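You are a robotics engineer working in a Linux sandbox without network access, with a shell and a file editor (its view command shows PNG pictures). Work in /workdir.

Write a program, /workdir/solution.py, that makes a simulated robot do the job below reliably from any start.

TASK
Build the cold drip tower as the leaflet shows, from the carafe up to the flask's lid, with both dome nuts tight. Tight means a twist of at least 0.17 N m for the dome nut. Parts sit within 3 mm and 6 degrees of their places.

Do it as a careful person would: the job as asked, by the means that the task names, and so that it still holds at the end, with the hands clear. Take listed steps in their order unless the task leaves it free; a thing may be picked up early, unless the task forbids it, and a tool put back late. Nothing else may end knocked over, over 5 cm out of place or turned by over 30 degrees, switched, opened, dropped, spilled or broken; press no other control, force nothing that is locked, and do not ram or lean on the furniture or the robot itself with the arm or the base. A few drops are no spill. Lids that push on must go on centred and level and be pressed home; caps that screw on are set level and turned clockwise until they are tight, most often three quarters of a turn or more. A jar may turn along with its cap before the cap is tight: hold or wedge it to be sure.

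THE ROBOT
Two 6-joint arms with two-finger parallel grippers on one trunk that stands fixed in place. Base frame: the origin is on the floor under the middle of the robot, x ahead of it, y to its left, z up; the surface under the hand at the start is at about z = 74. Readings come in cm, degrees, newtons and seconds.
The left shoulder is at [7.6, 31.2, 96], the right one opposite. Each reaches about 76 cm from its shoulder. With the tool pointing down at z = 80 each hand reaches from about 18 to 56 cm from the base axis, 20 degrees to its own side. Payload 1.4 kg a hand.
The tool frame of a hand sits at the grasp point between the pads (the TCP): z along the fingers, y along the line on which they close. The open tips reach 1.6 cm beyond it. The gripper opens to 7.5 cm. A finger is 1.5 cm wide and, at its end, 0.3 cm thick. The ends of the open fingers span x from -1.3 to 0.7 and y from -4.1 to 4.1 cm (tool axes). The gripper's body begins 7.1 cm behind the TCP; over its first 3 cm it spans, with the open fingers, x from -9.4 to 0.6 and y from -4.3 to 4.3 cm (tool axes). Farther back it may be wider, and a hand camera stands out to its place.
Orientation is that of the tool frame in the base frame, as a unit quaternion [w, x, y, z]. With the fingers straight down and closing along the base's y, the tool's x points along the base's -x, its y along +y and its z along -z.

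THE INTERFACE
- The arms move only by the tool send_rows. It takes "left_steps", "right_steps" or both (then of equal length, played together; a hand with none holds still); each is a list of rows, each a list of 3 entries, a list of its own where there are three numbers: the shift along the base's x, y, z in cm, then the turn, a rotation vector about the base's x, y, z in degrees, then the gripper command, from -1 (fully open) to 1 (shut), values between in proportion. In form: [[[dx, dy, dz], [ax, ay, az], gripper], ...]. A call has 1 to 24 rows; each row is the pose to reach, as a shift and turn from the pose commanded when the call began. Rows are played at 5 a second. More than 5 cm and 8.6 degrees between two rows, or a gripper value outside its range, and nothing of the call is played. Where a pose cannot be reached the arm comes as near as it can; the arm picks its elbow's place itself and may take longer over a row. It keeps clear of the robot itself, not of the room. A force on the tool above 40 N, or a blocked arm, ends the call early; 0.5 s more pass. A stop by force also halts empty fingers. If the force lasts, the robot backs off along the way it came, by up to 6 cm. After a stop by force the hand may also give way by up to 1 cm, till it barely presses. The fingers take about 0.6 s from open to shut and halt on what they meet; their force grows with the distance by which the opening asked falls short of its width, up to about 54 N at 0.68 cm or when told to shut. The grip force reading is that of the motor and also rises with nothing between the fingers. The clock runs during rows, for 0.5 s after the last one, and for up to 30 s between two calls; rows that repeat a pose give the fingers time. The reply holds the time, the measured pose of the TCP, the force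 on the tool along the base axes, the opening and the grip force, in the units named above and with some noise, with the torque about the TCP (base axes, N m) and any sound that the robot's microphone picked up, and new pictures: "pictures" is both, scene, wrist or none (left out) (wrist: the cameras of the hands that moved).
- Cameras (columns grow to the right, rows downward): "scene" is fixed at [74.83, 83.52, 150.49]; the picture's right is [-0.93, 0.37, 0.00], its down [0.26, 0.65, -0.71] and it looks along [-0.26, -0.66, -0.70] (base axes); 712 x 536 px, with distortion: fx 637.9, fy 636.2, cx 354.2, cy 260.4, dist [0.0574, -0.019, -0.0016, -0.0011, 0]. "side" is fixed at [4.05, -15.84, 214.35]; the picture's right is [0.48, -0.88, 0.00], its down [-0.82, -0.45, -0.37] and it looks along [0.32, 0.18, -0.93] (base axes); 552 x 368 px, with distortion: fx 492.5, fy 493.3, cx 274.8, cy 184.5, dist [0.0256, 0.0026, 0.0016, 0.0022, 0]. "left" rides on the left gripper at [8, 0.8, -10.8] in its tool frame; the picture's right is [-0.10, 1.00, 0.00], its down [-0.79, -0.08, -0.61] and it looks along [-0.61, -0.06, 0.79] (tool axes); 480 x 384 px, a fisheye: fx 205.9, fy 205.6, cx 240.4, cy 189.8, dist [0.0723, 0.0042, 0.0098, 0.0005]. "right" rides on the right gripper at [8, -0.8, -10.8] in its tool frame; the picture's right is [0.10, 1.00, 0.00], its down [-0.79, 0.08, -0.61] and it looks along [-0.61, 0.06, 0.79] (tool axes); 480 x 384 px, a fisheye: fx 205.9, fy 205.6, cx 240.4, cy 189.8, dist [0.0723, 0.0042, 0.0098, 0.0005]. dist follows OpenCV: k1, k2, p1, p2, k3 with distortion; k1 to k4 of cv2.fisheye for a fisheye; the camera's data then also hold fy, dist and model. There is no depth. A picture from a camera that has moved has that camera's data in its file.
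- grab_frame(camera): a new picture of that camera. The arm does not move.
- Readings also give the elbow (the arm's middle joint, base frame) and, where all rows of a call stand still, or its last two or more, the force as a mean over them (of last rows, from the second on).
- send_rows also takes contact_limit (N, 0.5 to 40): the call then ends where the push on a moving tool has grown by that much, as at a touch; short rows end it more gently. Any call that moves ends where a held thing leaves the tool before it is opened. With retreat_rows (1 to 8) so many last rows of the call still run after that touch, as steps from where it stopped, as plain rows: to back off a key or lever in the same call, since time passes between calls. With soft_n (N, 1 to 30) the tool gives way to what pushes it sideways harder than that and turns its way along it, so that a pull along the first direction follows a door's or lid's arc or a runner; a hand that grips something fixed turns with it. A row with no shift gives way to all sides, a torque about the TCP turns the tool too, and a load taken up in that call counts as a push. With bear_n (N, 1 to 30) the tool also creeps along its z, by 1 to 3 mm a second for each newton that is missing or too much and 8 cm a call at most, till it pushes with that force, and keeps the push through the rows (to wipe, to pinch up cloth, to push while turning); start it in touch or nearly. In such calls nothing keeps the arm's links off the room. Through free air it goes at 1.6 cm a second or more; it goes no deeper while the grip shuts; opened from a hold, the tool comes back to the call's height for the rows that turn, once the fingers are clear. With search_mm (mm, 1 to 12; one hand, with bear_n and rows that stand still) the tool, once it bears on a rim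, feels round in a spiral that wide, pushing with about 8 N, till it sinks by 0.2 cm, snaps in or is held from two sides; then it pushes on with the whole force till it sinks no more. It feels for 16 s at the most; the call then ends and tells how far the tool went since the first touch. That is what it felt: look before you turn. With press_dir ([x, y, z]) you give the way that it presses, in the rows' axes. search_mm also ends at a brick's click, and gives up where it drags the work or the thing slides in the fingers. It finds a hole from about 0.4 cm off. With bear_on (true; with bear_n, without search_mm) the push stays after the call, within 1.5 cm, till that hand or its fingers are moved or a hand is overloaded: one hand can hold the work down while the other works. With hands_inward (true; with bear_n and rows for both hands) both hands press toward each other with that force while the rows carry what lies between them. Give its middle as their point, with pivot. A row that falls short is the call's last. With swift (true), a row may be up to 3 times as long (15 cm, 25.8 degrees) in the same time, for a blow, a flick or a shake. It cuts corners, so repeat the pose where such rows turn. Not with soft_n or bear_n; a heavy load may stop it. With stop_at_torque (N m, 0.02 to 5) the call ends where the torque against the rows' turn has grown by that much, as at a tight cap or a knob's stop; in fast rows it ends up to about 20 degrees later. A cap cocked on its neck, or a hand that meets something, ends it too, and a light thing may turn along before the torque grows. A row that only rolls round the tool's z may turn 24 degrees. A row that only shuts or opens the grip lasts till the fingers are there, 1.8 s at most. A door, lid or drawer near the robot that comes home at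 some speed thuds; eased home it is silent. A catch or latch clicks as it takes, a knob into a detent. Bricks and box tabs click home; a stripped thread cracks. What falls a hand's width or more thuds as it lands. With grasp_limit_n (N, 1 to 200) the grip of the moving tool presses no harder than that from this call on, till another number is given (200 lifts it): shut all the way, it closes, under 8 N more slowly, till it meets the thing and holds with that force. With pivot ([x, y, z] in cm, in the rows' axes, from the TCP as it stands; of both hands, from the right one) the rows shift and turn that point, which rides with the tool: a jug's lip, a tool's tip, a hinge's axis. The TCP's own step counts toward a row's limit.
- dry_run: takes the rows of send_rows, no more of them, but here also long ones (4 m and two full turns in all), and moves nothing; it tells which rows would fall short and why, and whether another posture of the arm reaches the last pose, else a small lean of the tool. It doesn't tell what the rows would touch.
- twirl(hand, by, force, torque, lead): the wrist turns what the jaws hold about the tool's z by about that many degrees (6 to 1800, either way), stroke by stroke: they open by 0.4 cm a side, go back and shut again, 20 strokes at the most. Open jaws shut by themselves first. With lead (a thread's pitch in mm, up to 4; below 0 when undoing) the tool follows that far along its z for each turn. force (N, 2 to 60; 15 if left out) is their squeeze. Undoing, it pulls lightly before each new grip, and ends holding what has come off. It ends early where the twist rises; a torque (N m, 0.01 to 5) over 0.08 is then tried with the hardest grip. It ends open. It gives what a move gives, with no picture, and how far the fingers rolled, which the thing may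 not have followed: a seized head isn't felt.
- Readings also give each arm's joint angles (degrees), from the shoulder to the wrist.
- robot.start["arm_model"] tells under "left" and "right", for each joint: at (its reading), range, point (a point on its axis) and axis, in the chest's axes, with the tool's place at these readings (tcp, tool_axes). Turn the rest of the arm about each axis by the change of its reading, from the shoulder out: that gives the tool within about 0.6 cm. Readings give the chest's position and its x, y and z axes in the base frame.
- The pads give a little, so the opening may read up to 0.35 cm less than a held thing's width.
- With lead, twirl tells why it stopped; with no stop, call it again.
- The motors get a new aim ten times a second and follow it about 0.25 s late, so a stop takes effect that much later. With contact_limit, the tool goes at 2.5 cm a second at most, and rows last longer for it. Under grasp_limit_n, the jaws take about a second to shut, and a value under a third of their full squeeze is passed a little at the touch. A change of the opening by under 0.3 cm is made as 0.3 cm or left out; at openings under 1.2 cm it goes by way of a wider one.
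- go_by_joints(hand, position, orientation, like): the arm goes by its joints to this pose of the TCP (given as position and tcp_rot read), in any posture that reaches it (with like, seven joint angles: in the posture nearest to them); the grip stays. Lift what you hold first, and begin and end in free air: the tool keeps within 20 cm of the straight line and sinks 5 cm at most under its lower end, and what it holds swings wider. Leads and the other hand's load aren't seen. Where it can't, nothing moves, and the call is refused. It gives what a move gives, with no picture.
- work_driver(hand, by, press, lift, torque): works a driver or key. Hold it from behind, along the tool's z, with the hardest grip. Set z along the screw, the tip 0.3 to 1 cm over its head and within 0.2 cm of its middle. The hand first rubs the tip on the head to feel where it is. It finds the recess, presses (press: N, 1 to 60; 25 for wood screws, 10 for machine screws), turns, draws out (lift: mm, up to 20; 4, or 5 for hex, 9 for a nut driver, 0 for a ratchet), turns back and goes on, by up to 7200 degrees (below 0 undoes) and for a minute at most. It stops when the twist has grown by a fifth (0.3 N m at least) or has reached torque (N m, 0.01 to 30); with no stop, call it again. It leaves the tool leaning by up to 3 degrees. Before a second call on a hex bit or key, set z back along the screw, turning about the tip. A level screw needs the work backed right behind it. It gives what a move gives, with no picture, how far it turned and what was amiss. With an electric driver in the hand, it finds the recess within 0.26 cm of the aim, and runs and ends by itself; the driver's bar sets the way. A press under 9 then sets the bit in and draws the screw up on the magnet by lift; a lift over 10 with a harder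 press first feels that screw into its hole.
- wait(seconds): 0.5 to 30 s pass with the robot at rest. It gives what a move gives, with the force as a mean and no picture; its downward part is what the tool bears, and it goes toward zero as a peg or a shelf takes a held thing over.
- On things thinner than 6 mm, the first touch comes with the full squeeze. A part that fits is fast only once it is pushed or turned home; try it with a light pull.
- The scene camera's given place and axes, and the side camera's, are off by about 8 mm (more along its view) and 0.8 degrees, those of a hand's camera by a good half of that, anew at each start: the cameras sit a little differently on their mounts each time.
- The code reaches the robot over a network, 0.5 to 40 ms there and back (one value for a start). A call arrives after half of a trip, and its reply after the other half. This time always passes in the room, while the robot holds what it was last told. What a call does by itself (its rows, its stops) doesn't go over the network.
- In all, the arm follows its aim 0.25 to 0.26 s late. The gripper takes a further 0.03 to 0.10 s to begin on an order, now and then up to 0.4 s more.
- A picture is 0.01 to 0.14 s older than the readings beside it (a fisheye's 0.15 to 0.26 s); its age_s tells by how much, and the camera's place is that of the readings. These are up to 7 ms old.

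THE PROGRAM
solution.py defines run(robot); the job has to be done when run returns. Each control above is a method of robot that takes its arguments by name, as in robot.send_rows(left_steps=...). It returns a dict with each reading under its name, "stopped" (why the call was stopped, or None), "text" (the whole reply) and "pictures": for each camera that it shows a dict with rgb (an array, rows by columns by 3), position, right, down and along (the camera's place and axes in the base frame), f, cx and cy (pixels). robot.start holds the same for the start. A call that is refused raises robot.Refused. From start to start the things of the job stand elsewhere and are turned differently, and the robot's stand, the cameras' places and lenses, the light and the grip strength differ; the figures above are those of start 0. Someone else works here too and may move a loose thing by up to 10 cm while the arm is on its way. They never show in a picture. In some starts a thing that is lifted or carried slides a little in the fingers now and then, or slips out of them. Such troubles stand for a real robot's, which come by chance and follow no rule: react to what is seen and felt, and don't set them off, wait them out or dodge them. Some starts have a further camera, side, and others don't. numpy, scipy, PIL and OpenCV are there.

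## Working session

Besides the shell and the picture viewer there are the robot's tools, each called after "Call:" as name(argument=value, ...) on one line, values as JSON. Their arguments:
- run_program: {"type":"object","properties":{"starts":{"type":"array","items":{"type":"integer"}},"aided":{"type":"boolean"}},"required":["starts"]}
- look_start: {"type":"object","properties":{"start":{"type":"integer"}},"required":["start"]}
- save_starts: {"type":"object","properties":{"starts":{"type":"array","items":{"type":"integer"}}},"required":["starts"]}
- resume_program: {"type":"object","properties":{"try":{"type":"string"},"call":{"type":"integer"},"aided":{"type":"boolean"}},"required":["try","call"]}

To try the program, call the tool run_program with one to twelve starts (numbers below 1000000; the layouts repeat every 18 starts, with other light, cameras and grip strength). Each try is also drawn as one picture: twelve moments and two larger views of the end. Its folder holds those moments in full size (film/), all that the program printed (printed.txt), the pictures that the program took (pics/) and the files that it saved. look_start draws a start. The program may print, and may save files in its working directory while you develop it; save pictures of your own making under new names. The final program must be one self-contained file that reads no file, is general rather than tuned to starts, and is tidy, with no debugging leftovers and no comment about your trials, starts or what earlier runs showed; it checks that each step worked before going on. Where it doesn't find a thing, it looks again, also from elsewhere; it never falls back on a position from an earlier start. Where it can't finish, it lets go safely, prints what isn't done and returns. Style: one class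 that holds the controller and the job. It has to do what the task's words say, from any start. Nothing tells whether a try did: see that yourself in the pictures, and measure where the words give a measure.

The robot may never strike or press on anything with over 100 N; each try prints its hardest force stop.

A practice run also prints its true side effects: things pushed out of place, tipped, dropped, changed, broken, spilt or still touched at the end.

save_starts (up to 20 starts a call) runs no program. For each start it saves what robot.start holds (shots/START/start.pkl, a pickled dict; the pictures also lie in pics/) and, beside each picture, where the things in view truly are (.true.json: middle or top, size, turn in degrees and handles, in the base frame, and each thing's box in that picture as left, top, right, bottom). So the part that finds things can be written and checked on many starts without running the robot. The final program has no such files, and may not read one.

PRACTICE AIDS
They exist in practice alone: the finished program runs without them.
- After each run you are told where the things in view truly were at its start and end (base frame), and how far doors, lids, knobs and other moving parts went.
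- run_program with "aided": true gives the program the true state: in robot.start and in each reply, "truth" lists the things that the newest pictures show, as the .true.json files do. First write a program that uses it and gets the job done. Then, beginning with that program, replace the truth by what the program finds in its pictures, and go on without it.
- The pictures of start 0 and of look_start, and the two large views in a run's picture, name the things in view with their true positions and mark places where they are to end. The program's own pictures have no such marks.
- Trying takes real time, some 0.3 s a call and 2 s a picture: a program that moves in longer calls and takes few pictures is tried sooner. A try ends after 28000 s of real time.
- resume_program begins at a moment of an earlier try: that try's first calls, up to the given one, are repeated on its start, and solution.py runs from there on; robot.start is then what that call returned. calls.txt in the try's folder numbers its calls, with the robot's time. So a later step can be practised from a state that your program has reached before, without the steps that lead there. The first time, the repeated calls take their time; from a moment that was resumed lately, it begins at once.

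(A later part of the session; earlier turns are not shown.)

```bash
cd /workdir && ls -la dev runs && cat solution.py
```

```text
dev:
total 120
drwxr-xr-x 4 agent agent  4096 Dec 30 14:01 .
drwxr-xr-x 8 agent agent  4096 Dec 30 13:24 ..
drwxr-xr-x 2 agent agent  4096 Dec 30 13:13 __pycache__
-rw-r--r-- 1 agent agent  2647 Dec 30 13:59 arm.py
-rw-r--r-- 1 agent agent  3259 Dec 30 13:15 cam.py
-rw-r--r-- 1 agent agent  3879 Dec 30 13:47 dv.py
-rw-r--r-- 1 agent agent 27235 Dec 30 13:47 err.pkl
-rw-r--r-- 1 agent agent   857 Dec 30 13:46 errmodel.py
-rw-r--r-- 1 agent agent  2225 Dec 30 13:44 fingers.pkl
-rw-r--r-- 1 agent agent  3209 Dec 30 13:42 fitfingers.py
-rw-r--r-- 1 agent agent  5213 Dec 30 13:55 fitshape.py
-rw-r--r-- 1 agent agent  3010 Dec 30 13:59 geo.py
-rw-r--r-- 1 agent agent  2547 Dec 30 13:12 kin.py
-rw-r--r-- 1 agent agent  2396 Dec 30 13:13 lab.py
drwxr-xr-x 2 agent agent  4096 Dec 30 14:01 old
-rw-r--r-- 1 agent agent   839 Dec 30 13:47 parts_view.py
-rw-r--r-- 1 agent agent  7313 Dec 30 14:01 shapes.py
-rw-r--r-- 1 agent agent   994 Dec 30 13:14 sheet.py
-rw-r--r-- 1 agent agent 13577 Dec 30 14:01 vision.py

runs:
total 72
drwxr-xr-x 18 agent agent 4096 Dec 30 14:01 .
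drwxr-xr-x  8 agent agent 4096 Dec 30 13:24 ..
drwxr-xr-x  4 agent agent 4096 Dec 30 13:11 002_start0
drwxr-xr-x  4 agent agent 4096 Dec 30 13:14 003_start0
drwxr-xr-x  4 agent agent 4096 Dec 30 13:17 004_start0
drwxr-xr-x  4 agent agent 4096 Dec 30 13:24 005_start6
drwxr-xr-x  4 agent agent 4096 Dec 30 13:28 006_start0
drwxr-xr-x  4 agent agent 4096 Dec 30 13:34 007_start12
drwxr-xr-x  4 agent agent 4096 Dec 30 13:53 008_start0
drwxr-xr-x  4 agent agent 4096 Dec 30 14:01 009_start18
drwxr-xr-x  4 agent agent 4096 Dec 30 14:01 009_start19
drwxr-xr-x  4 agent agent 4096 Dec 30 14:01 009_start20
drwxr-xr-x  4 agent agent 4096 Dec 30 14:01 009_start21
drwxr-xr-x  4 agent agent 4096 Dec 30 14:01 009_start22
drwxr-xr-x  4 agent agent 4096 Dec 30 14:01 009_start23
drwxr-xr-x  4 agent agent 4096 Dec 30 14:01 009_start24
drwxr-xr-x  4 agent agent 4096 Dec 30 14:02 009_start25
drwxr-xr-x  4 agent agent 4096 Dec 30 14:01 009_start26
import sys; sys.path.insert(0,'/workdir/dev')
from lab import *
def run(robot):
    L=Lab(robot); H=('left','right')
    def both(T):
        P={h:[] for h in H}
        for h in H:
            A=L.cmd[h]
            for B in T[h]: P[h]+=L.line(A,B,3.,7.); A=B
        n=max(len(p) for p in P.values())+1; rows={}
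        for h in H:
            C=L.cmd[h]; P[h]+=[P[h][-1]]*(n-len(P[h])); L.cmd[h]=P[h][-1]
            rows[h+'_steps']=[[(X[:3,3]-C[:3,3]).tolist(),np.degrees(logR(X[:3,:3]@C[:3,:3].T)).tolist(),-1] for X in P[h]]
        L.r=robot.send_rows(**rows)
        if L.r['stopped']: print(L.r['stopped'])
        for h in H: L.shot(h)
    S={h:L.cmd[h] for h in H}
    both({h:[pose(S[h][:3,:3],S[h][:3,3]+[0,0,2]),pose(toolR(0,25),[*S[h][:2,3],106]),pose(toolR(-12*s,25),[35,y,106])] for h,s,y in(('left',1,28),('right',-1,-18))})
    both({h:[pose(toolR(-5*s,10),[26,y,105])] for h,s,y in(('left',1,32),('right',-1,-20))})
    tr=sum((pickle.load(open(f'f{i:03d}.pkl','rb'))['truth'] for i in range(4)),[])
    pl=np.array(L.thing('stem filter',truth=tr)['centre']); pr=np.array(L.thing('drip valve',truth=tr)['centre'])
    both({'left':[pose(toolR(0,20),[pl[0],pl[1],104]),pose(toolR(0,20),[pl[0]+2,pl[1],92])],'right':[pose(toolR(0,20),[pr[0]+5,pr[1],104]),pose(toolR(0,20),[pr[0]+7,pr[1],92])]})
```

```bash
cd /workdir/dev && cat geo.py arm.py shapes.py
```

```text
import itertools
from functools import lru_cache
from types import SimpleNamespace as Record

import cv2
import numpy as np
from scipy.spatial import ConvexHull
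from scipy.spatial.distance import cdist
from scipy.spatial.transform import Rotation

# ---------------------------------------------------------------- poses (cm, degrees)

UP = np.array([0.0, 0.0, 1.0])


def unit(v):
    v = np.asarray(v, float)
    return v / (np.sqrt((v * v).sum(-1, keepdims=True)) + 1e-12)


def norm(v):
    return float(np.linalg.norm(v))


def wrap(angle, period=360.0):
    return (angle + period / 2) % period - period / 2


def turn(rotvec):
    return cv2.Rodrigues(np.radians(np.asarray(rotvec, float)))[0]


def turn_of(matrix):
    return np.degrees(Rotation.from_matrix(matrix).as_rotvec())


def yaw(angle):
    return turn([0, 0, angle])


def heading(v):
    return float(np.degrees(np.arctan2(v[1], v[0])))


def toward(angle):
    return np.array([np.cos(np.radians(angle)), np.sin(np.radians(angle)), 0.0])


def pose(rotation=None, position=(0, 0, 0)):
    T = np.eye(4)
    if rotation is not None:
        T[:3, :3] = rotation
    T[:3, 3] = position
    return T


def inverse(T):
    return pose(T[:3, :3].T, -T[:3, :3].T @ T[:3, 3])


def apply(T, points):
    return np.asarray(points, float) @ T[:3, :3].T + T[:3, 3]


def shifted(T, shift):
    return pose(T[:3, :3], T[:3, 3] + shift)


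def raised(T, height):
    return shifted(T, height * UP)


def twisted(T, twist):
    """T shifted by twist[:3] and turned about its own origin by twist[3:]."""
    return pose(turn(twist[3:]) @ T[:3, :3], T[:3, 3] + twist[:3])


def twist_between(A, B):
    return np.concatenate([B[:3, 3] - A[:3, 3], turn_of(B[:3, :3] @ A[:3, :3].T)])


def lever(offset):
    """The matrix that carries a twist over to a point at this offset."""
    M = np.eye(6)
    M[:3, 3:] = np.radians(np.cross(np.eye(3), offset)).T
    return M


def about(point, rotvec):
    """The motion that turns round a point."""
    R = turn(rotvec)
    return pose(R, np.asarray(point) - R @ point)


def swing(a, b):
    """The shortest rotation vector that takes direction a to direction b."""
    axis = np.cross(a, b)
    return unit(axis) * np.degrees(np.arctan2(norm(axis), np.dot(a, b)))


def lean_of(T):
    return norm(swing(T[:3, 2], UP))


def tool_axes(azimuth, tilt, roll=0.0):
    """Fingers that point down, leaned forward by tilt along the azimuth."""
    return yaw(azimuth) @ turn([0, -tilt, 0]) @ np.diag([-1.0, 1.0, -1.0]) @ yaw(roll)


def azimuth_of(T):
    return heading(T[:3, 1]) - 90


def steps_between(A, B, stride, swivel):
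    """Even steps from A, which is left out, to B."""
    twist = twist_between(A, B)
    count = max(1, int(np.ceil(max(norm(twist[:3]) / stride, norm(twist[3:]) / swivel))))
    return [twisted(A, twist * k / count) for k in range(1, count + 1)]


def steps_through(poses, stride, swivel):
    return [T for A, B in zip(poses, poses[1:]) for T in steps_between(A, B, stride, swivel)]
from geo import *

# ---------------------------------------------------------------- the arms

SHOULDERS = {'left': np.array([6.0, 30.0, 96.0]), 'right': np.array([6.0, -30.0, 96.0])}
SHOULDER_OFFSET, UPPER_ARM, FOREARM, ELBOW_BEND, WRIST_LINK = 2.0, 26.4, 25.23, 13.76, 7.41
WRIST_TO_TCP = np.array([4.4, 0.0, 16.65])
JOINT_LIMITS = np.array([[-140, 140], [-88, 118], [ELBOW_BEND + 8, 175], [-88, 88], [-88, 88], [-118, 118]])


def posture(side, T):
    """The joint angles, axes and places that put the tool at T, or None out of reach."""
    wrist = T[:3, 3] - T[:3, :3] @ WRIST_TO_TCP
    offset = wrist - SHOULDERS[side]
    sweep = heading(offset)
    ahead, across = toward(sweep), toward(sweep + 90)
    z = T[:3, 2]
    pitch = np.arctan2(z @ ahead, z[2]) % (2 * np.pi)
    link = np.sin(pitch) * ahead + np.cos(pitch) * UP
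    hinge = np.cos(pitch) * ahead - np.sin(pitch) * UP
    span = offset - SHOULDER_OFFSET * ahead - WRIST_LINK * link
    cosine = (span @ span - UPPER_ARM ** 2 - FOREARM ** 2) / (2 * UPPER_ARM * FOREARM)
    if abs(cosine) > 1:
        return None
    bend = np.arccos(cosine)
    lift = np.arctan2(span @ ahead, span[2]) - np.arctan2(FOREARM * np.sin(bend), UPPER_ARM + FOREARM * cosine)
    shoulder = SHOULDERS[side] + SHOULDER_OFFSET * ahead
    elbow = shoulder + UPPER_ARM * (np.sin(lift) * ahead + np.cos(lift) * UP)
    lift, bend, pitch = np.degrees([lift, bend + np.radians(ELBOW_BEND), pitch])
    angles = np.array([sweep, lift, bend, pitch - lift - bend, np.degrees(np.arcsin(z @ across)),
                       heading([hinge @ T[:3, 0], -hinge @ T[:3, 1]])])
    return Record(angles=angles, axes=np.array([UP, across, across, across, -hinge, z]),
                  places=np.array([SHOULDERS[side], shoulder, elbow, shoulder + span, wrist, wrist]),
                  margin=min((angles - JOINT_LIMITS[:, 0]).min(), (JOINT_LIMITS[:, 1] - angles).min()))


def joint_rates(side, T):
    """The tool's twist per degree of each joint."""
    joints = posture(side, T)
    if joints is None:
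        return joint_rates(side, shifted(T, 0.02 * (SHOULDERS[side] - T[:3, 3])))
    return np.hstack([np.radians(np.cross(joints.axes, T[:3, 3] - joints.places)), joints.axes]).T


def link_balls(joints):
    """Centres and radii of balls that cover the arm from its upper link to the wrist."""
    _, shoulder, elbow, knuckle, wrist, _ = joints.places
    centres = [(shoulder + elbow) / 2, elbow, *np.linspace(elbow, knuckle, 5)[1:], wrist,
               wrist + 2.5 * joints.axes[4], wrist - 2.5 * joints.axes[4]]
    return np.array(centres), np.array([5.0, 6.0, 4.5, 4.0, 4.0, 4.5, 4.2, 4.0, 4.0])
from geo import *

# ---------------------------------------------------------------- shapes

# Each material's chroma (log red/green, log blue/green, against the table's), its spread, and its range of log brightness.
COLOURS = {k: (0, 0, 9, 9, 0, 9) for k in 'walnut brass steel white red beech blue maroon brown glass tray'.split()}
COLOURS['black'] = (0, 0, 9, 9, 0, 3.9)
TABLE = 74.0
TRAY_FLOOR = 0.4
ROD_SPAN, ROD_TOP, SLEEVE_TOP, BASE_TOP = 7.8, 27.6, 13.6, 2.0
RODS = ((-ROD_SPAN, 0), (ROD_SPAN, 0))


def cone(r0, z0, r1, z1, colour, at=(0, 0), kind='cone', spacing=1.0):
    return Record(kind=kind, r0=r0, z0=z0, r1=r1, z1=z1, at=np.array(at, float), colour=colour, spacing=spacing,
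                  opaque=kind != 'bore' and colour != 'glass', middle=np.array([*at, (z0 + z1) / 2]))


def bore(r, z, colour, at=(0, 0)):
    return cone(r, z, r, z, colour, at, kind='bore')


def band(r, z0, z1, colour):
    return cone(r, z0, r, z1, colour, kind='band')


def lathe(colour, *profile):
    """Stacked cones from (radius, height) points."""
    return [cone(*a, *b, colour) for a, b in zip(profile, profile[1:]) if b[1] > a[1]]


def hull(corners, colour=None, lines=(), opaque=True, spacing=1.0):
    corners = np.array(list(corners), float)
    planes = ConvexHull(corners).equations
    planes = planes[np.unique(planes.round(4), axis=0, return_index=True)[1]]
    return Record(kind='hull', corners=corners, planes=planes, colour=colour, lines=lines, opaque=opaque, spacing=spacing,
                  middle=corners.mean(0))


def box(xs, ys, zs, opaque=True):
    return hull(itertools.product(xs, ys, zs), opaque=opaque)


def slab(hx, hy, corner, z0, z1, colour, opaque=True, spacing=1.5):
    arcs = np.radians(np.arange(4)[:, None] * 90 + (np.linspace(0, 90, 4) if corner else np.zeros(1)))
    signs = np.array([[1, 1], [-1, 1], [-1, -1], [1, -1]])[:, None]
    outline = (signs * [hx - corner, hy - corner] + corner * np.stack([np.cos(arcs), np.sin(arcs)], -1)).reshape(-1, 2)
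    low, high = (np.c_[outline, np.full(len(outline), z)] for z in (z0, z1))
    lines = [(ring[i - 1], ring[i]) for ring in (low, high) for i in range(len(outline))] + list(zip(low, high))
    return hull(np.vstack([low, high]), colour, lines, opaque, spacing)


def solid_balls(solid):
    """Balls (x, y, z, radius) that stand for a solid when clearances are measured."""
    if solid.kind == 'hull':
        low, high = solid.corners.min(0), solid.corners.max(0)
        axes = [np.linspace(a, b, 2 + int((b - a) / (1.2 * solid.spacing))) for a, b in zip(low, high)]
        points = np.array(list(itertools.product(*axes)))
        depth = (points @ solid.planes[:, :3].T + solid.planes[:, 3]).max(1)
        points = np.vstack([solid.corners, points[np.abs(depth) < 0.5]])
        return np.c_[points, np.full(len(points), 0.05)]
    balls = []
    for t in np.linspace(0, 1, 2 + int((solid.z1 - solid.z0) / 0.9)):
        r, z = solid.r0 + t * (solid.r1 - solid.r0), solid.z0 + t * (solid.z1 - solid.z0)
        if r < 0.85:
            balls.append([*solid.at, z, r])
        else:
            balls += [[*(solid.at + r * toward(a)[:2]), z, 0.05] for a in np.linspace(0, 360, int(6 * r) + 2)[1:]]
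    return np.array(balls)


def shape(solids):
    balls = np.vstack([solid_balls(s) for s in solids])
    low, high = (balls[:, :3] - balls[:, 3:] * [1, 1, 0]).min(0), (balls[:, :3] + balls[:, 3:] * [1, 1, 0]).max(0)
    is_round = all(s.kind != 'hull' for s in solids)
    outer = slab(high[0], high[1], high[0] - 0.01 if is_round else 0, low[2], high[2], None)
    return Record(solids=solids, balls=balls, middle=(low + high) / 2, size=norm(high - low) / 2, radius=high[0],
                  height=high[2], round=is_round, outer=outer)


SHAPES = dict(
    base=shape([slab(11, 6.5, 0, 0.2, BASE_TOP, 'walnut', spacing=2)] + [s for at in RODS for s in (
        cone(0.8, BASE_TOP, 0.8, SLEEVE_TOP, 'brass', at, spacing=2),
        cone(0.39, SLEEVE_TOP, 0.39, ROD_TOP - 0.3, 'steel', at, spacing=2))]),
    shelf=shape([slab(9.5, 2.9, 1.2, 0, 1.2, 'walnut'), bore(2.1, 1.2, 'walnut')] + [bore(0.5, 1.2, 'walnut', at) for at in RODS]),
    tray=shape([slab(13.55, 15.15, 1.5, 0, 0.8, 'tray', opaque=False, spacing=3)]),
    carafe=shape(lathe('glass', (2.92, 0), (2.92, 5.7), (2.11, 7.55)) + [band(2.13, 7.55, 8.56, 'brown')]),
    beaker=shape(lathe('glass', (1.9, 0), (1.9, 1.2), (2.8, 1.2), (2.8, 6.18)) + [band(2.82, 6.18, 7.19, 'maroon')]),
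    flask=shape(lathe('glass', (1.13, 0), (1.13, 2.75), (2.89, 2.75), (2.89, 8.51)) + [band(2.91, 8.51, 9.5, 'blue')]),
    collar=shape(lathe('white', (1.55, 0), (1.55, 0.87), (2.5, 0.87), (2.5, 2.18)) + [bore(2.19, 2.18, 'white')]),
    dish=shape(lathe('steel', (2.3, 0), (2.3, 0.65), (2.9, 0.65), (2.9, 1.7)) + [bore(2.13, 1.7, 'steel')]),
    filter=shape(lathe('steel', (2.37, 0), (2.37, 0.57), (0.3, 0.57), (0.3, 3.2), (0.69, 3.2), (0.69, 4.52), (0.54, 4.68))),
    seal=shape(lathe('red', (1.76, 0), (1.76, 1.46), (2.21, 1.46), (2.21, 2.25)) + [bore(1.21, 2.25, 'red')]),
    lid=shape(lathe('beech', (2.45, 0), (2.45, 0.65), (2.94, 0.65), (2.94, 1.34), (2.83, 1.5), (0.78, 1.5), (0.78, 2.88), (0.58, 3.08))),
    valve=shape(lathe('brass', (0.1, 0), (0.72, 1.45), (1.97, 1.45), (1.97, 2.17), (2.48, 2.17), (2.48, 4)) + [bore(1.84, 4, 'brass')]),
    nut=shape(lathe('brass', (1.2, 0), (1.2, 1.15), (1.04, 1.72), (0.85, 2.02), (0.33, 2.37))),
    spacer=shape(lathe('brass', (0.79, 0), (0.79, 10.5))))


@lru_cache(maxsize=None)
def hand_shape(side, gap):
    """The gripper and its camera in the tool's frame."""
    solids = []
    for sign in (-1, 1):
        tip = [(x, y, 1.62) for x in (0.65, -0.4) for y in (0, 0.3)]
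        neck = [(0.65, 0, -1.13), (0.65, 0.78, -1.13), (-2.95, 0, -1.13), (-2.95, 0.6, -1.13)]
        root = list(itertools.product((0.75, -6.2), (0, 2.65), (-4.7, -5.6)))
        horn = list(itertools.product((0.75, -9.4), (0, 2.65), (-4.7, -5.6))) + [(0.75, 0, -7.2), (-9.4, 0, -7.2)]
        solids += [hull((np.array(corners) + [0, gap / 2, 0]) * [1, sign, 1]) for corners in (tip + neck, neck + root, horn)]
    y = 0.8 if side == 'left' else -0.8
    solids += [box((-9.4, 0.8), (-3.2, 3.2), (-7.2, -5.3)), box((-9.4, 0.8), (-4.9, 4.9), (-8.8, -6.9)),
               box((-7.5, -1.3), (-3.1, 3.1), (-16, -8.8)), box((-1.3, 8), (-1.3, 1.3), (-11.5, -10.3), opaque=False),
               box((6.5, 9.5), (y - 1.2, y + 1.2), (-12.3, -9.3), opaque=False)]
    return shape(solids)


def finger_outline(gap):
    """Points on the fingers' outline as their own camera sees it, with tangents, outward directions and colours."""
    lines = (((0.63, 0.29, 1.52), (0.64, 0.75, -1.13), 12, 1), ((0.64, 0.75, -1.13), (0.65, 1.62, -3.2), 14, 1),
             ((-1.01, -0.01, 1.03), (-4.75, 0.2, -3.24), 20, -1))
    rows = []
    for sign, (a, b, count, outward) in itertools.product((-1, 1), lines):
        a, b = ((np.array(p) + [0, gap / 2, 0]) * [1, sign, 1] for p in (a, b))
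        rows += [(a + (k + 0.5) / count * (b - a), unit(b - a), [0, sign * outward, 0], COLOURS['black'], 1) for k in range(count)]
    return [np.array(column, float) for column in zip(*rows)]


def body(name, T):
    return Record(name=name, T=np.array(T), shape=SHAPES[name])


def middle_of(thing):
    return apply(thing.T, thing.shape.middle)
```

```bash
cd /workdir/dev && cat vision.py dv.py
```

```text
from geo import *
from shapes import *

# ---------------------------------------------------------------- pictures

EDGE_NOISE, EDGE_BIAS, EDGES_THAT_COUNT = 0.7, 0.2, 50


def camera_pose(picture):
    u, _, vt = np.linalg.svd(np.array([picture['right'], picture['down'], picture['along']], float).T)
    return pose(u @ vt, picture['position'])


def make_view(picture, eye, cast):
    """A hand camera's picture with its log brightness and chroma; eye is the camera's pose."""
    rgb = picture['rgb'].astype(np.float32)
    log = np.log(cv2.GaussianBlur(rgb, (0, 0), 0.7) + 6)
    tone = np.dstack([np.log(rgb.mean(2) + 12), log[..., 0] - log[..., 1] - cast[0], log[..., 2] - log[..., 1] - cast[1]])
    return Record(rgb=rgb, tone=tone.astype(np.float32), eye=eye, f=np.array([picture['f'], picture['fy']]),
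                  c=np.array([picture['cx'], picture['cy']]), k=np.asarray(picture['dist'], float))


def pixels(view, points):
    q = (points - view.eye[:3, 3]) @ view.eye[:3, :3]
    r = np.hypot(q[..., 0], q[..., 1]) + 1e-9
    t = np.arctan2(r, q[..., 2])
    bent = t * np.polyval(np.r_[view.k[::-1], 1.0], t * t)
    return q[..., :2] * (bent / r)[..., None] * view.f + view.c


def sample(image, uv):
    uv = np.asarray(uv, np.float32)
    return cv2.remap(image, uv[..., 0], uv[..., 1], cv2.INTER_LINEAR, borderMode=cv2.BORDER_REPLICATE)


def in_picture(view, uv, border=3):
    u, v = uv[..., 0], uv[..., 1]
    height, width = view.rgb.shape[:2]
    inside = (u > border) & (u < width - 1 - border) & (v > border) & (v < height - 1 - border)
    return inside & (np.hypot(u - view.c[0], v - view.c[1]) < 1.12 * view.f[0])


def crosses(solid, eye, ends):
    """Which of the segments from the eye to the ends pass through a solid."""
    ray = ends - eye
    if solid.kind == 'hull':
        rate, depth = ray @ solid.planes[:, :3].T, solid.planes[:, :3] @ eye + solid.planes[:, 3]
        t = -depth / np.where(np.abs(rate) < 1e-9, 1e-9, rate)
        entering = rate < -1e-9
        return np.maximum(np.where(entering, t, 0).max(1), 0) < np.minimum(np.where(entering, 1, t).min(1), 1)
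    dz = np.where(np.abs(ray[:, 2]) < 1e-9, 1e-9, ray[:, 2])
    ta, tb = (solid.z0 - eye[2]) / dz, (solid.z1 - eye[2]) / dz
    lo, hi = np.maximum(np.minimum(ta, tb), 0), np.minimum(np.maximum(ta, tb), 1)
    slope = (solid.r1 - solid.r0) / (solid.z1 - solid.z0)
    r, dr, e = solid.r0 + slope * (eye[2] - solid.z0), slope * dz, eye[:2] - solid.at
    a, b, c = (ray[:, :2] ** 2).sum(1) - dr * dr, ray[:, :2] @ e - r * dr, e @ e - r * r
    a = np.where(np.abs(a) < 1e-9, 1e-9, a)
    if solid.kind == 'band':
        root = np.sqrt(np.maximum(b * b - a * c, 0))
        t = np.stack([-b - root, -b + root]) / a
        return (root > 0) & ((t > lo) & (t < hi)).any(0)
    t = np.stack([lo, hi, np.clip(-b / a, lo, np.maximum(lo, hi))])
    return (lo < hi) & ((a * t * t + 2 * b * t + c).min(0) < 0)


def hidden(eye, points, things):
    """Which of the points the things hide from the eye."""
    rays = unit(points - eye)
    ends, blocked = points - 0.12 * rays, np.zeros(len(points), bool)
    for thing in things:
        offset = middle_of(thing) - eye
        along = np.clip(rays @ offset, 0, np.linalg.norm(points - eye, axis=1))
        if not (np.linalg.norm(offset - along[:, None] * rays, axis=1) < thing.shape.size).any():
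            continue
        back = inverse(thing.T)
        local_eye, local_ends = apply(back, eye), apply(back, ends)
        for solid in thing.shape.solids:
            if solid.opaque:
                blocked |= crosses(solid, local_eye, local_ends)
    return blocked


def solid_edges(solid, eye, step):
    """Candidate edges of a solid in its own frame: points, tangents, points within the material, and which are creases."""
    out = []

    def ring(r, z, within, crease):
        count = int(np.clip(2 * np.pi * r / step, 12, 72))
        a = (np.arange(count) + 0.5) * 2 * np.pi / count + np.arctan2(*(eye[:2] - solid.at)[::-1])
        radial, centre = np.stack([np.cos(a), np.sin(a), 0 * a], 1), np.append(solid.at, 0)
        tangents = radial[:, [1, 0, 2]] * [-1, 1, 0]
        out.append((centre + z * UP + r * radial, tangents, centre + within[1] * UP + within[0] * radial, crease))

    def line(a, b, within):
        count = int(np.clip(round(norm(b - a) / step), 1, 40))
        points = a + np.outer((np.arange(count) + 0.5) / count, b - a)
        out.append((points, np.tile(unit(b - a), (count, 1)), np.tile(within, (count, 1)), False))

    if solid.kind == 'hull':
        for a, b in solid.lines:
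            line(a, b, solid.middle)
    elif solid.kind == 'bore':
        ring(solid.r0, solid.z0, (solid.r0 + 0.2, solid.z0), True)
    else:
        for r, z in ((solid.r0, solid.z0), (solid.r1, solid.z1)):
            ring(r, z, (r if solid.kind == 'band' else 0, solid.middle[2]), solid.kind == 'band')
        e = eye[:2] - solid.at
        cosine = (solid.r0 + (solid.r1 - solid.r0) * (eye[2] - solid.z0) / (solid.z1 - solid.z0)) / (norm(e) + 1e-9)
        if abs(cosine) < 0.95:
            for sign in (-1, 1):
                radial = toward(heading(e) + sign * np.degrees(np.arccos(cosine)))
                line(np.append(solid.at, solid.z0) + solid.r0 * radial, np.append(solid.at, solid.z1) + solid.r1 * radial, solid.middle)
    points, tangents, within = (np.vstack([o[i] for o in out]) for i in range(3))
    return points, tangents, within, np.concatenate([np.full(len(o[0]), o[3]) for o in out])


def outline_of(view, thing, spacing=3.0):
    """A thing's contours and creases in its own frame, with tangents, outward directions, colours and weights."""
    eye = apply(inverse(thing.T), view.eye[:3, 3])
    found = []
    for solid in thing.shape.solids:
        step = spacing * solid.spacing * max(norm(solid.middle - eye), 8.0) / view.f[0]
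        points, tangents, within, crease = solid_edges(solid, eye, step)
        outward = unit(np.cross(points - eye, tangents))
        outward *= np.where(((within - points) * outward).sum(1) > 0, -1, 1)[:, None]
        beside = eye + 3 * (points - eye + outward * np.linalg.norm(points - eye, axis=1)[:, None] * 0.5 / view.f[0])
        keep = np.ones(len(points), bool)
        for other in thing.shape.solids:
            if other.kind in ('cone', 'hull') and other.colour == solid.colour:
                keep &= ~crosses(other, eye, beside)
        keep |= crease
        found.append((points[keep], tangents[keep], outward[keep], np.tile(COLOURS[solid.colour], (keep.sum(), 1)),
                      np.full(keep.sum(), 0.2 if solid.colour == 'glass' else 1.0)))
    return [np.concatenate(column) for column in zip(*found)]


def project(view, T, outline):
    """An outline at pose T as edges in the picture, with their normals and their motion per cm."""
    points, tangents, outward = apply(T, outline[0]), outline[1] @ T[:3, :3].T, outline[2] @ T[:3, :3].T
    uv = pixels(view, points)
    rate = (pixels(view, points[:, None] + 0.01 * np.eye(3)) - uv[:, None]).transpose(0, 2, 1) * 100
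    normal = unit(np.einsum('nij,nj->ni', rate, tangents)[:, ::-1] * [1, -1])
    normal *= np.sign(np.einsum('ni,nij,nj->n', normal, rate, outward))[:, None]
    return Record(points=points, uv=uv, normal=normal, rate=rate, colours=outline[3], weights=outline[4])


def seen_outline(view, thing, others, spacing=3.0):
    outline = outline_of(view, thing, spacing)
    points = apply(thing.T, outline[0])
    keep = in_picture(view, pixels(view, points))
    keep[keep] = ~hidden(view.eye[:3, 3], points[keep], [thing, *others])
    return [column[keep] for column in outline]


def twist_rate(edges, origin):
    """How the edges move in the picture per unit of twist about the origin."""
    return np.concatenate([edges.rate, np.radians(np.cross((edges.points - origin)[:, None, :], edges.rate))], -1)


def likeness(tone, colours):
    """How well tones fit materials."""
    miss = ((tone[..., 1:] - colours[..., :2]) / colours[..., 2:4]) ** 2
    light = np.maximum(np.maximum(colours[..., 4] - tone[..., 0], tone[..., 0] - colours[..., 5]), 0) / 0.3
    return 1 / (1 + (0.25 * (miss[..., 0] + miss[..., 1]) + light * light) ** 2)


def edge_score(view, uv, normal, colours, reach):
    inner, outer = sample(view.tone, uv - reach * normal), sample(view.tone, uv + reach * normal)
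    step = (inner - outer) ** 2
    contrast = step[..., 0] + 5 * (step[..., 1] + step[..., 2])
    return contrast / (contrast + 0.04) * (0.15 + 0.85 * likeness(inner, colours)) * (1 - 0.4 * likeness(outer, colours))


def search(view, edges, rate, count=1500):
    """The mix of the rate's columns, each about one at the most, that lays the edges best on the picture."""
    pick = np.linspace(0, len(edges.uv) - 1, min(len(edges.uv), 140)).astype(int)
    uv, normal, colours, weights, rate = (a[pick].astype(np.float32) for a in (edges.uv, edges.normal, edges.colours, edges.weights, rate))
    width = float(np.sqrt((rate ** 2).sum((1, 2)).mean()))
    random = np.random.default_rng(0)
    best = np.zeros((1, 6), np.float32)
    for scale, keep in ((1.15, 30), (0.4, 12), (0.16, 5), (0.06, 1)):
        trials = np.repeat(best, count // len(best), 0)
        trials = np.vstack([best, trials + scale * random.standard_normal(trials.shape)]).astype(np.float32)
        moved = uv + (trials @ rate.reshape(-1, 6).T).reshape(len(trials), -1, 2)
        score = edge_score(view, moved, normal, colours, float(np.clip(0.25 * width * scale, 1.3, 3.5)))
        score = (score * in_picture(view, moved)) @ weights / weights.sum() - 0.003 * (trials ** 2).sum(1)
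        best = trials[np.argsort(-score)[:keep]]
        count = max(count // 2, 200)
        if width * scale < 1.5:
            break
    return best[0]


def find_edges(view, edges, reach):
    """How far along its normal the picture shows each edge, and how clearly."""
    steps = np.arange(-reach - 1, reach + 1.01, 0.5)
    line = edges.uv[:, None] + steps[:, None] * edges.normal[:, None]
    side = edges.normal[:, None, ::-1] * [0.8, -0.8]
    profile = (sample(view.rgb, line - side) + sample(view.rgb, line) + sample(view.rgb, line + side)) / 3
    slope = profile[:, 2:] - profile[:, :-2]
    grey = slope.mean(2, keepdims=True)
    slope = np.sqrt(grey[..., 0] ** 2 + 4 * ((slope - grey) ** 2).mean(2))
    strength = slope / (0.5 * profile[:, 1:-1].mean(2) + 25)
    middle = steps[2:-2]
    peak = (slope[:, 1:-1] >= slope[:, :-2]) & (slope[:, 1:-1] > slope[:, 2:])
    fits = 0.3 + 0.7 * likeness(sample(view.tone, line[:, 2:-2] - 1.5 * edges.normal[:, None]), edges.colours[:, None])
    clear = strength[:, 1:-1] ** 2 / (strength[:, 1:-1] ** 2 + 0.01) * fits * peak
    index = np.argmax(clear * np.exp(-0.5 * (middle / (0.8 * reach)) ** 2), 1)
    rows = np.arange(len(index))
    a, b, c = (slope[rows, index + i] for i in range(3))
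    return middle[index] + 0.25 * np.clip((a - c) / np.minimum(a - 2 * b + c, -1e-6), -1, 1), clear[rows, index]


def fit(view, start, covariance, outline_at):
    """Lays an outline on the picture, beginning at a pose whose twist has this covariance.

    Gives the pose, the share of the edges that were found, and the picture's evidence on the twist in information form;
    None where too little of the outline is in view."""
    outline = outline_at(start)
    if outline[4].sum() < 10:
        return None
    covariance = covariance + 1e-8 * np.eye(6)
    root = np.linalg.cholesky(covariance)
    edges = project(view, start, outline)
    twist = root @ search(view, edges, twist_rate(edges, start[:3, 3]) @ root)
    prior = np.zeros((7, 7))
    prior[:6, :6], prior[6, 6] = np.linalg.inv(covariance), EDGE_BIAS ** -2
    estimate = np.append(twist, 0.0)
    for reach, renew in ((3, True), (2.5, False), (2, True), (1.5, False)):
        T = twisted(start, estimate[:6])
        outline = outline_at(T) if renew else outline
        if outline[4].sum() < 10:
            return None
        edges = project(view, T, outline)
        offset, clear = find_edges(view, edges, reach)
        rows = np.c_[np.einsum('ni,nij->nj', edges.normal, twist_rate(edges, T[:3, 3])), np.ones(len(offset))]
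        offset = offset + rows[:, :6] @ estimate[:6]
        for width in (reach, reach / 2, max(reach / 3, 0.7)):
            weight = clear * np.sqrt(edges.weights) / (1 + ((offset - rows @ estimate) / width) ** 2) ** 2
            weight *= min(1.0, EDGES_THAT_COUNT / (weight.sum() + 1e-9)) / EDGE_NOISE ** 2
            information, evidence = (rows.T * weight) @ rows, (rows.T * weight) @ offset
            estimate = np.linalg.solve(information + prior, evidence)
    found = (np.abs(offset - rows @ estimate) < 0.8) * np.minimum(clear / 0.4, 1)
    link = information[:6, 6] / (information[6, 6] + prior[6, 6])
    return Record(T=twisted(start, estimate[:6]), share=float(found @ edges.weights / edges.weights.sum()), count=edges.weights.sum(),
                  information=information[:6, :6] - np.outer(link, information[6, :6]), evidence=evidence[:6] - link * evidence[6])


def fit_thing(view, thing, covariance, others):
    return fit(view, thing.T, covariance, lambda T: seen_outline(view, Record(T=T, shape=thing.shape), others))


def fit_mount(view, mount, gap):
    """Where the camera truly sits on the hand, from the outline of the fingers."""
    spread = lever(-mount[:3, 3]) @ np.diag([0.4, 0.4, 0.45, 0.3, 0.3, 0.3])
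    result = fit(Record(**{**vars(view), 'eye': mount}), np.eye(4), spread @ spread.T, lambda T: finger_outline(gap))
    return inverse(result.T) @ mount, result.share
# dev helpers for vision
import sys,pickle,json,time
sys.path.insert(0,'/workdir/dev')
from vision import *
from sheet import load,sheet,bright
np.set_printoptions(precision=2,suppress=True,linewidth=180)
NAMES={'drip tower base':'base','small carafe':'carafe','drip collar':'collar','tower shelf':'shelf','spacer tube':'spacer','grounds beaker':'beaker','stem filter':'filter','spreader dish':'dish','drip valve':'valve','flask seal':'seal','water flask':'flask','flask lid':'lid','dome nut':'nut'}
def read_pose(r,h):
    q=r[h+'_tcp_rot']; return pose(Rotation.from_quat([q[1],q[2],q[3],q[0]]).as_matrix(),r[h+'_position'])
def nominal_mount(h):
    s=1 if h=='left' else -1
    R=np.array([[-0.0995*s,0.995,0],[-0.7882,-0.0788*s,-0.6103],[-0.6073,-0.0607*s,0.7922]]).T
    u,_,vt=np.linalg.svd(R); return pose(u@vt,[8,0.8*s,-10.8])
def truth_bodies(truth,maxtilt=1):
    B=[]
    for t in truth:
        b=body(NAMES[t['name']],pose(yaw(t['yaw']),np.array(t['centre'])-[0,0,t['size'][2]/2])); b.tilt=t['tilt']
        if t['tilt']==0: b.T[2,3]=t['foot_top_z'][0]
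        B.append(b)
    return B
def frame_view(f,mount=None,cast=(0,0)):
    h=f['cam']; T=read_pose(f['read'],h); M=inverse(T)@camera_pose(f['pic'])
    v=make_view(f['pic'],T,M if mount is None else mount,f['read'][h+'_finger_gap'],cast); v.read=T; v.hand=h; v.given=M
    return v
def start_frames(s):
    d=pickle.load(open(f'/workdir/shots/{s}/start.pkl','rb'))
    tr={}
    for c in ('scene','side','left','right'):
        for t in json.load(open(f'/workdir/shots/{s}/pics/000_{c}.true.json'))['things']: tr[(t['name'],tuple(t['centre']))]=t
    return [dict(cam=h,pic=d['pictures'][h],read=d,truth=list(tr.values())) for h in ('left','right')]
def overlay(v,bodies,sc=2,gain=None,others=None,crop=None,flip=False):
    g=gain or 150/np.percentile(v.rgb,80)
    im=cv2.resize(np.clip(v.rgb*g,0,255).astype(np.uint8),None,fx=sc,fy=sc,interpolation=cv2.INTER_CUBIC)
    for b in bodies:
        e=edges_of(v,b,bodies if others is None else others,occlude=b.name!='fingers')
        if not len(e.uv): continue
        o,c=find_edges(v,e,2)
        for uv,oo,cc in zip(e.uv,o,c):
            p=np.round(((uv+.5)*sc-.5)*16).astype(int)
            cv2.circle(im,tuple(int(x) for x in p),int(8+2*sc),(0,255,0) if abs(oo)<1 and cc>.25 else (255,0,255),-1,cv2.LINE_AA,4)
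    if crop is not None:
        (x,y),r=crop; im=cv2.getRectSubPix(im,(int(2*r*sc),int(2*r*sc)),(float((x+.5)*sc-.5),float((y+.5)*sc-.5)))
    return im[::-1,::-1].copy() if flip else im
def locate_cam(v,B,sp=np.array([.35,.35,.35,3,3,3])):
    T0=v.T.copy()
    e=joined([edges_of(v,b,B) for b in B])
    v.T=twisted(v.T,search(v,e,-twist_rate(e,v.T[:3,3]),sp,4000))
    return refine([(v,b) for b in B],[(v,T0,sp)],B,(5,3,2,2))
def upright(v,T,half,zc,n=440,gamma=.7):
    """pinhole patch of a body, its axis upright; returns image and projector"""
    c=apply(T,[0,0,zc]); eye=eye_of(v)[:3,3]; D=norm(c-eye); d=(c-eye)/D
    r=unit(np.cross(d,T[:3,2])); dn=np.cross(d,r); g=(np.arange(n)-(n-1)/2)*2*half/n
    uv=pixels(v,c+g[None,:,None]*r+g[:,None,None]*dn).astype(np.float32)
    im=cv2.remap(v.rgb,uv[...,0],uv[...,1],cv2.INTER_CUBIC); im=np.clip(im/np.percentile(im,99),0,1)**gamma*255
    def to(W):
        Q=np.asarray(W,float)-eye
        return np.stack([Q@r,Q@dn],-1)/(Q@d)[...,None]*D*n/(2*half)+(n-1)/2
    return im.astype(np.uint8),to
def patch(v,b,half,zc,n=440,others=(),dots=True):
    im,to=upright(v,b.T,half,zc,n)
    if dots:
        e=edges_of(v,b,others)
        if len(e.uv):
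            o,c=find_edges(v,e,2)
            for p,oo,cc in zip(to(e.points),o,c): cv2.circle(im,tuple(int(a) for a in np.round(p*16)),22,(0,255,0) if abs(oo)<.6 and cc>.25 else (255,0,255),-1,cv2.LINE_AA,4)
    return im
def mounts(s): return {f['cam']:find_mount(frame_view(f,nominal_mount(f['cam'])))[0] for f in start_frames(s)}
```

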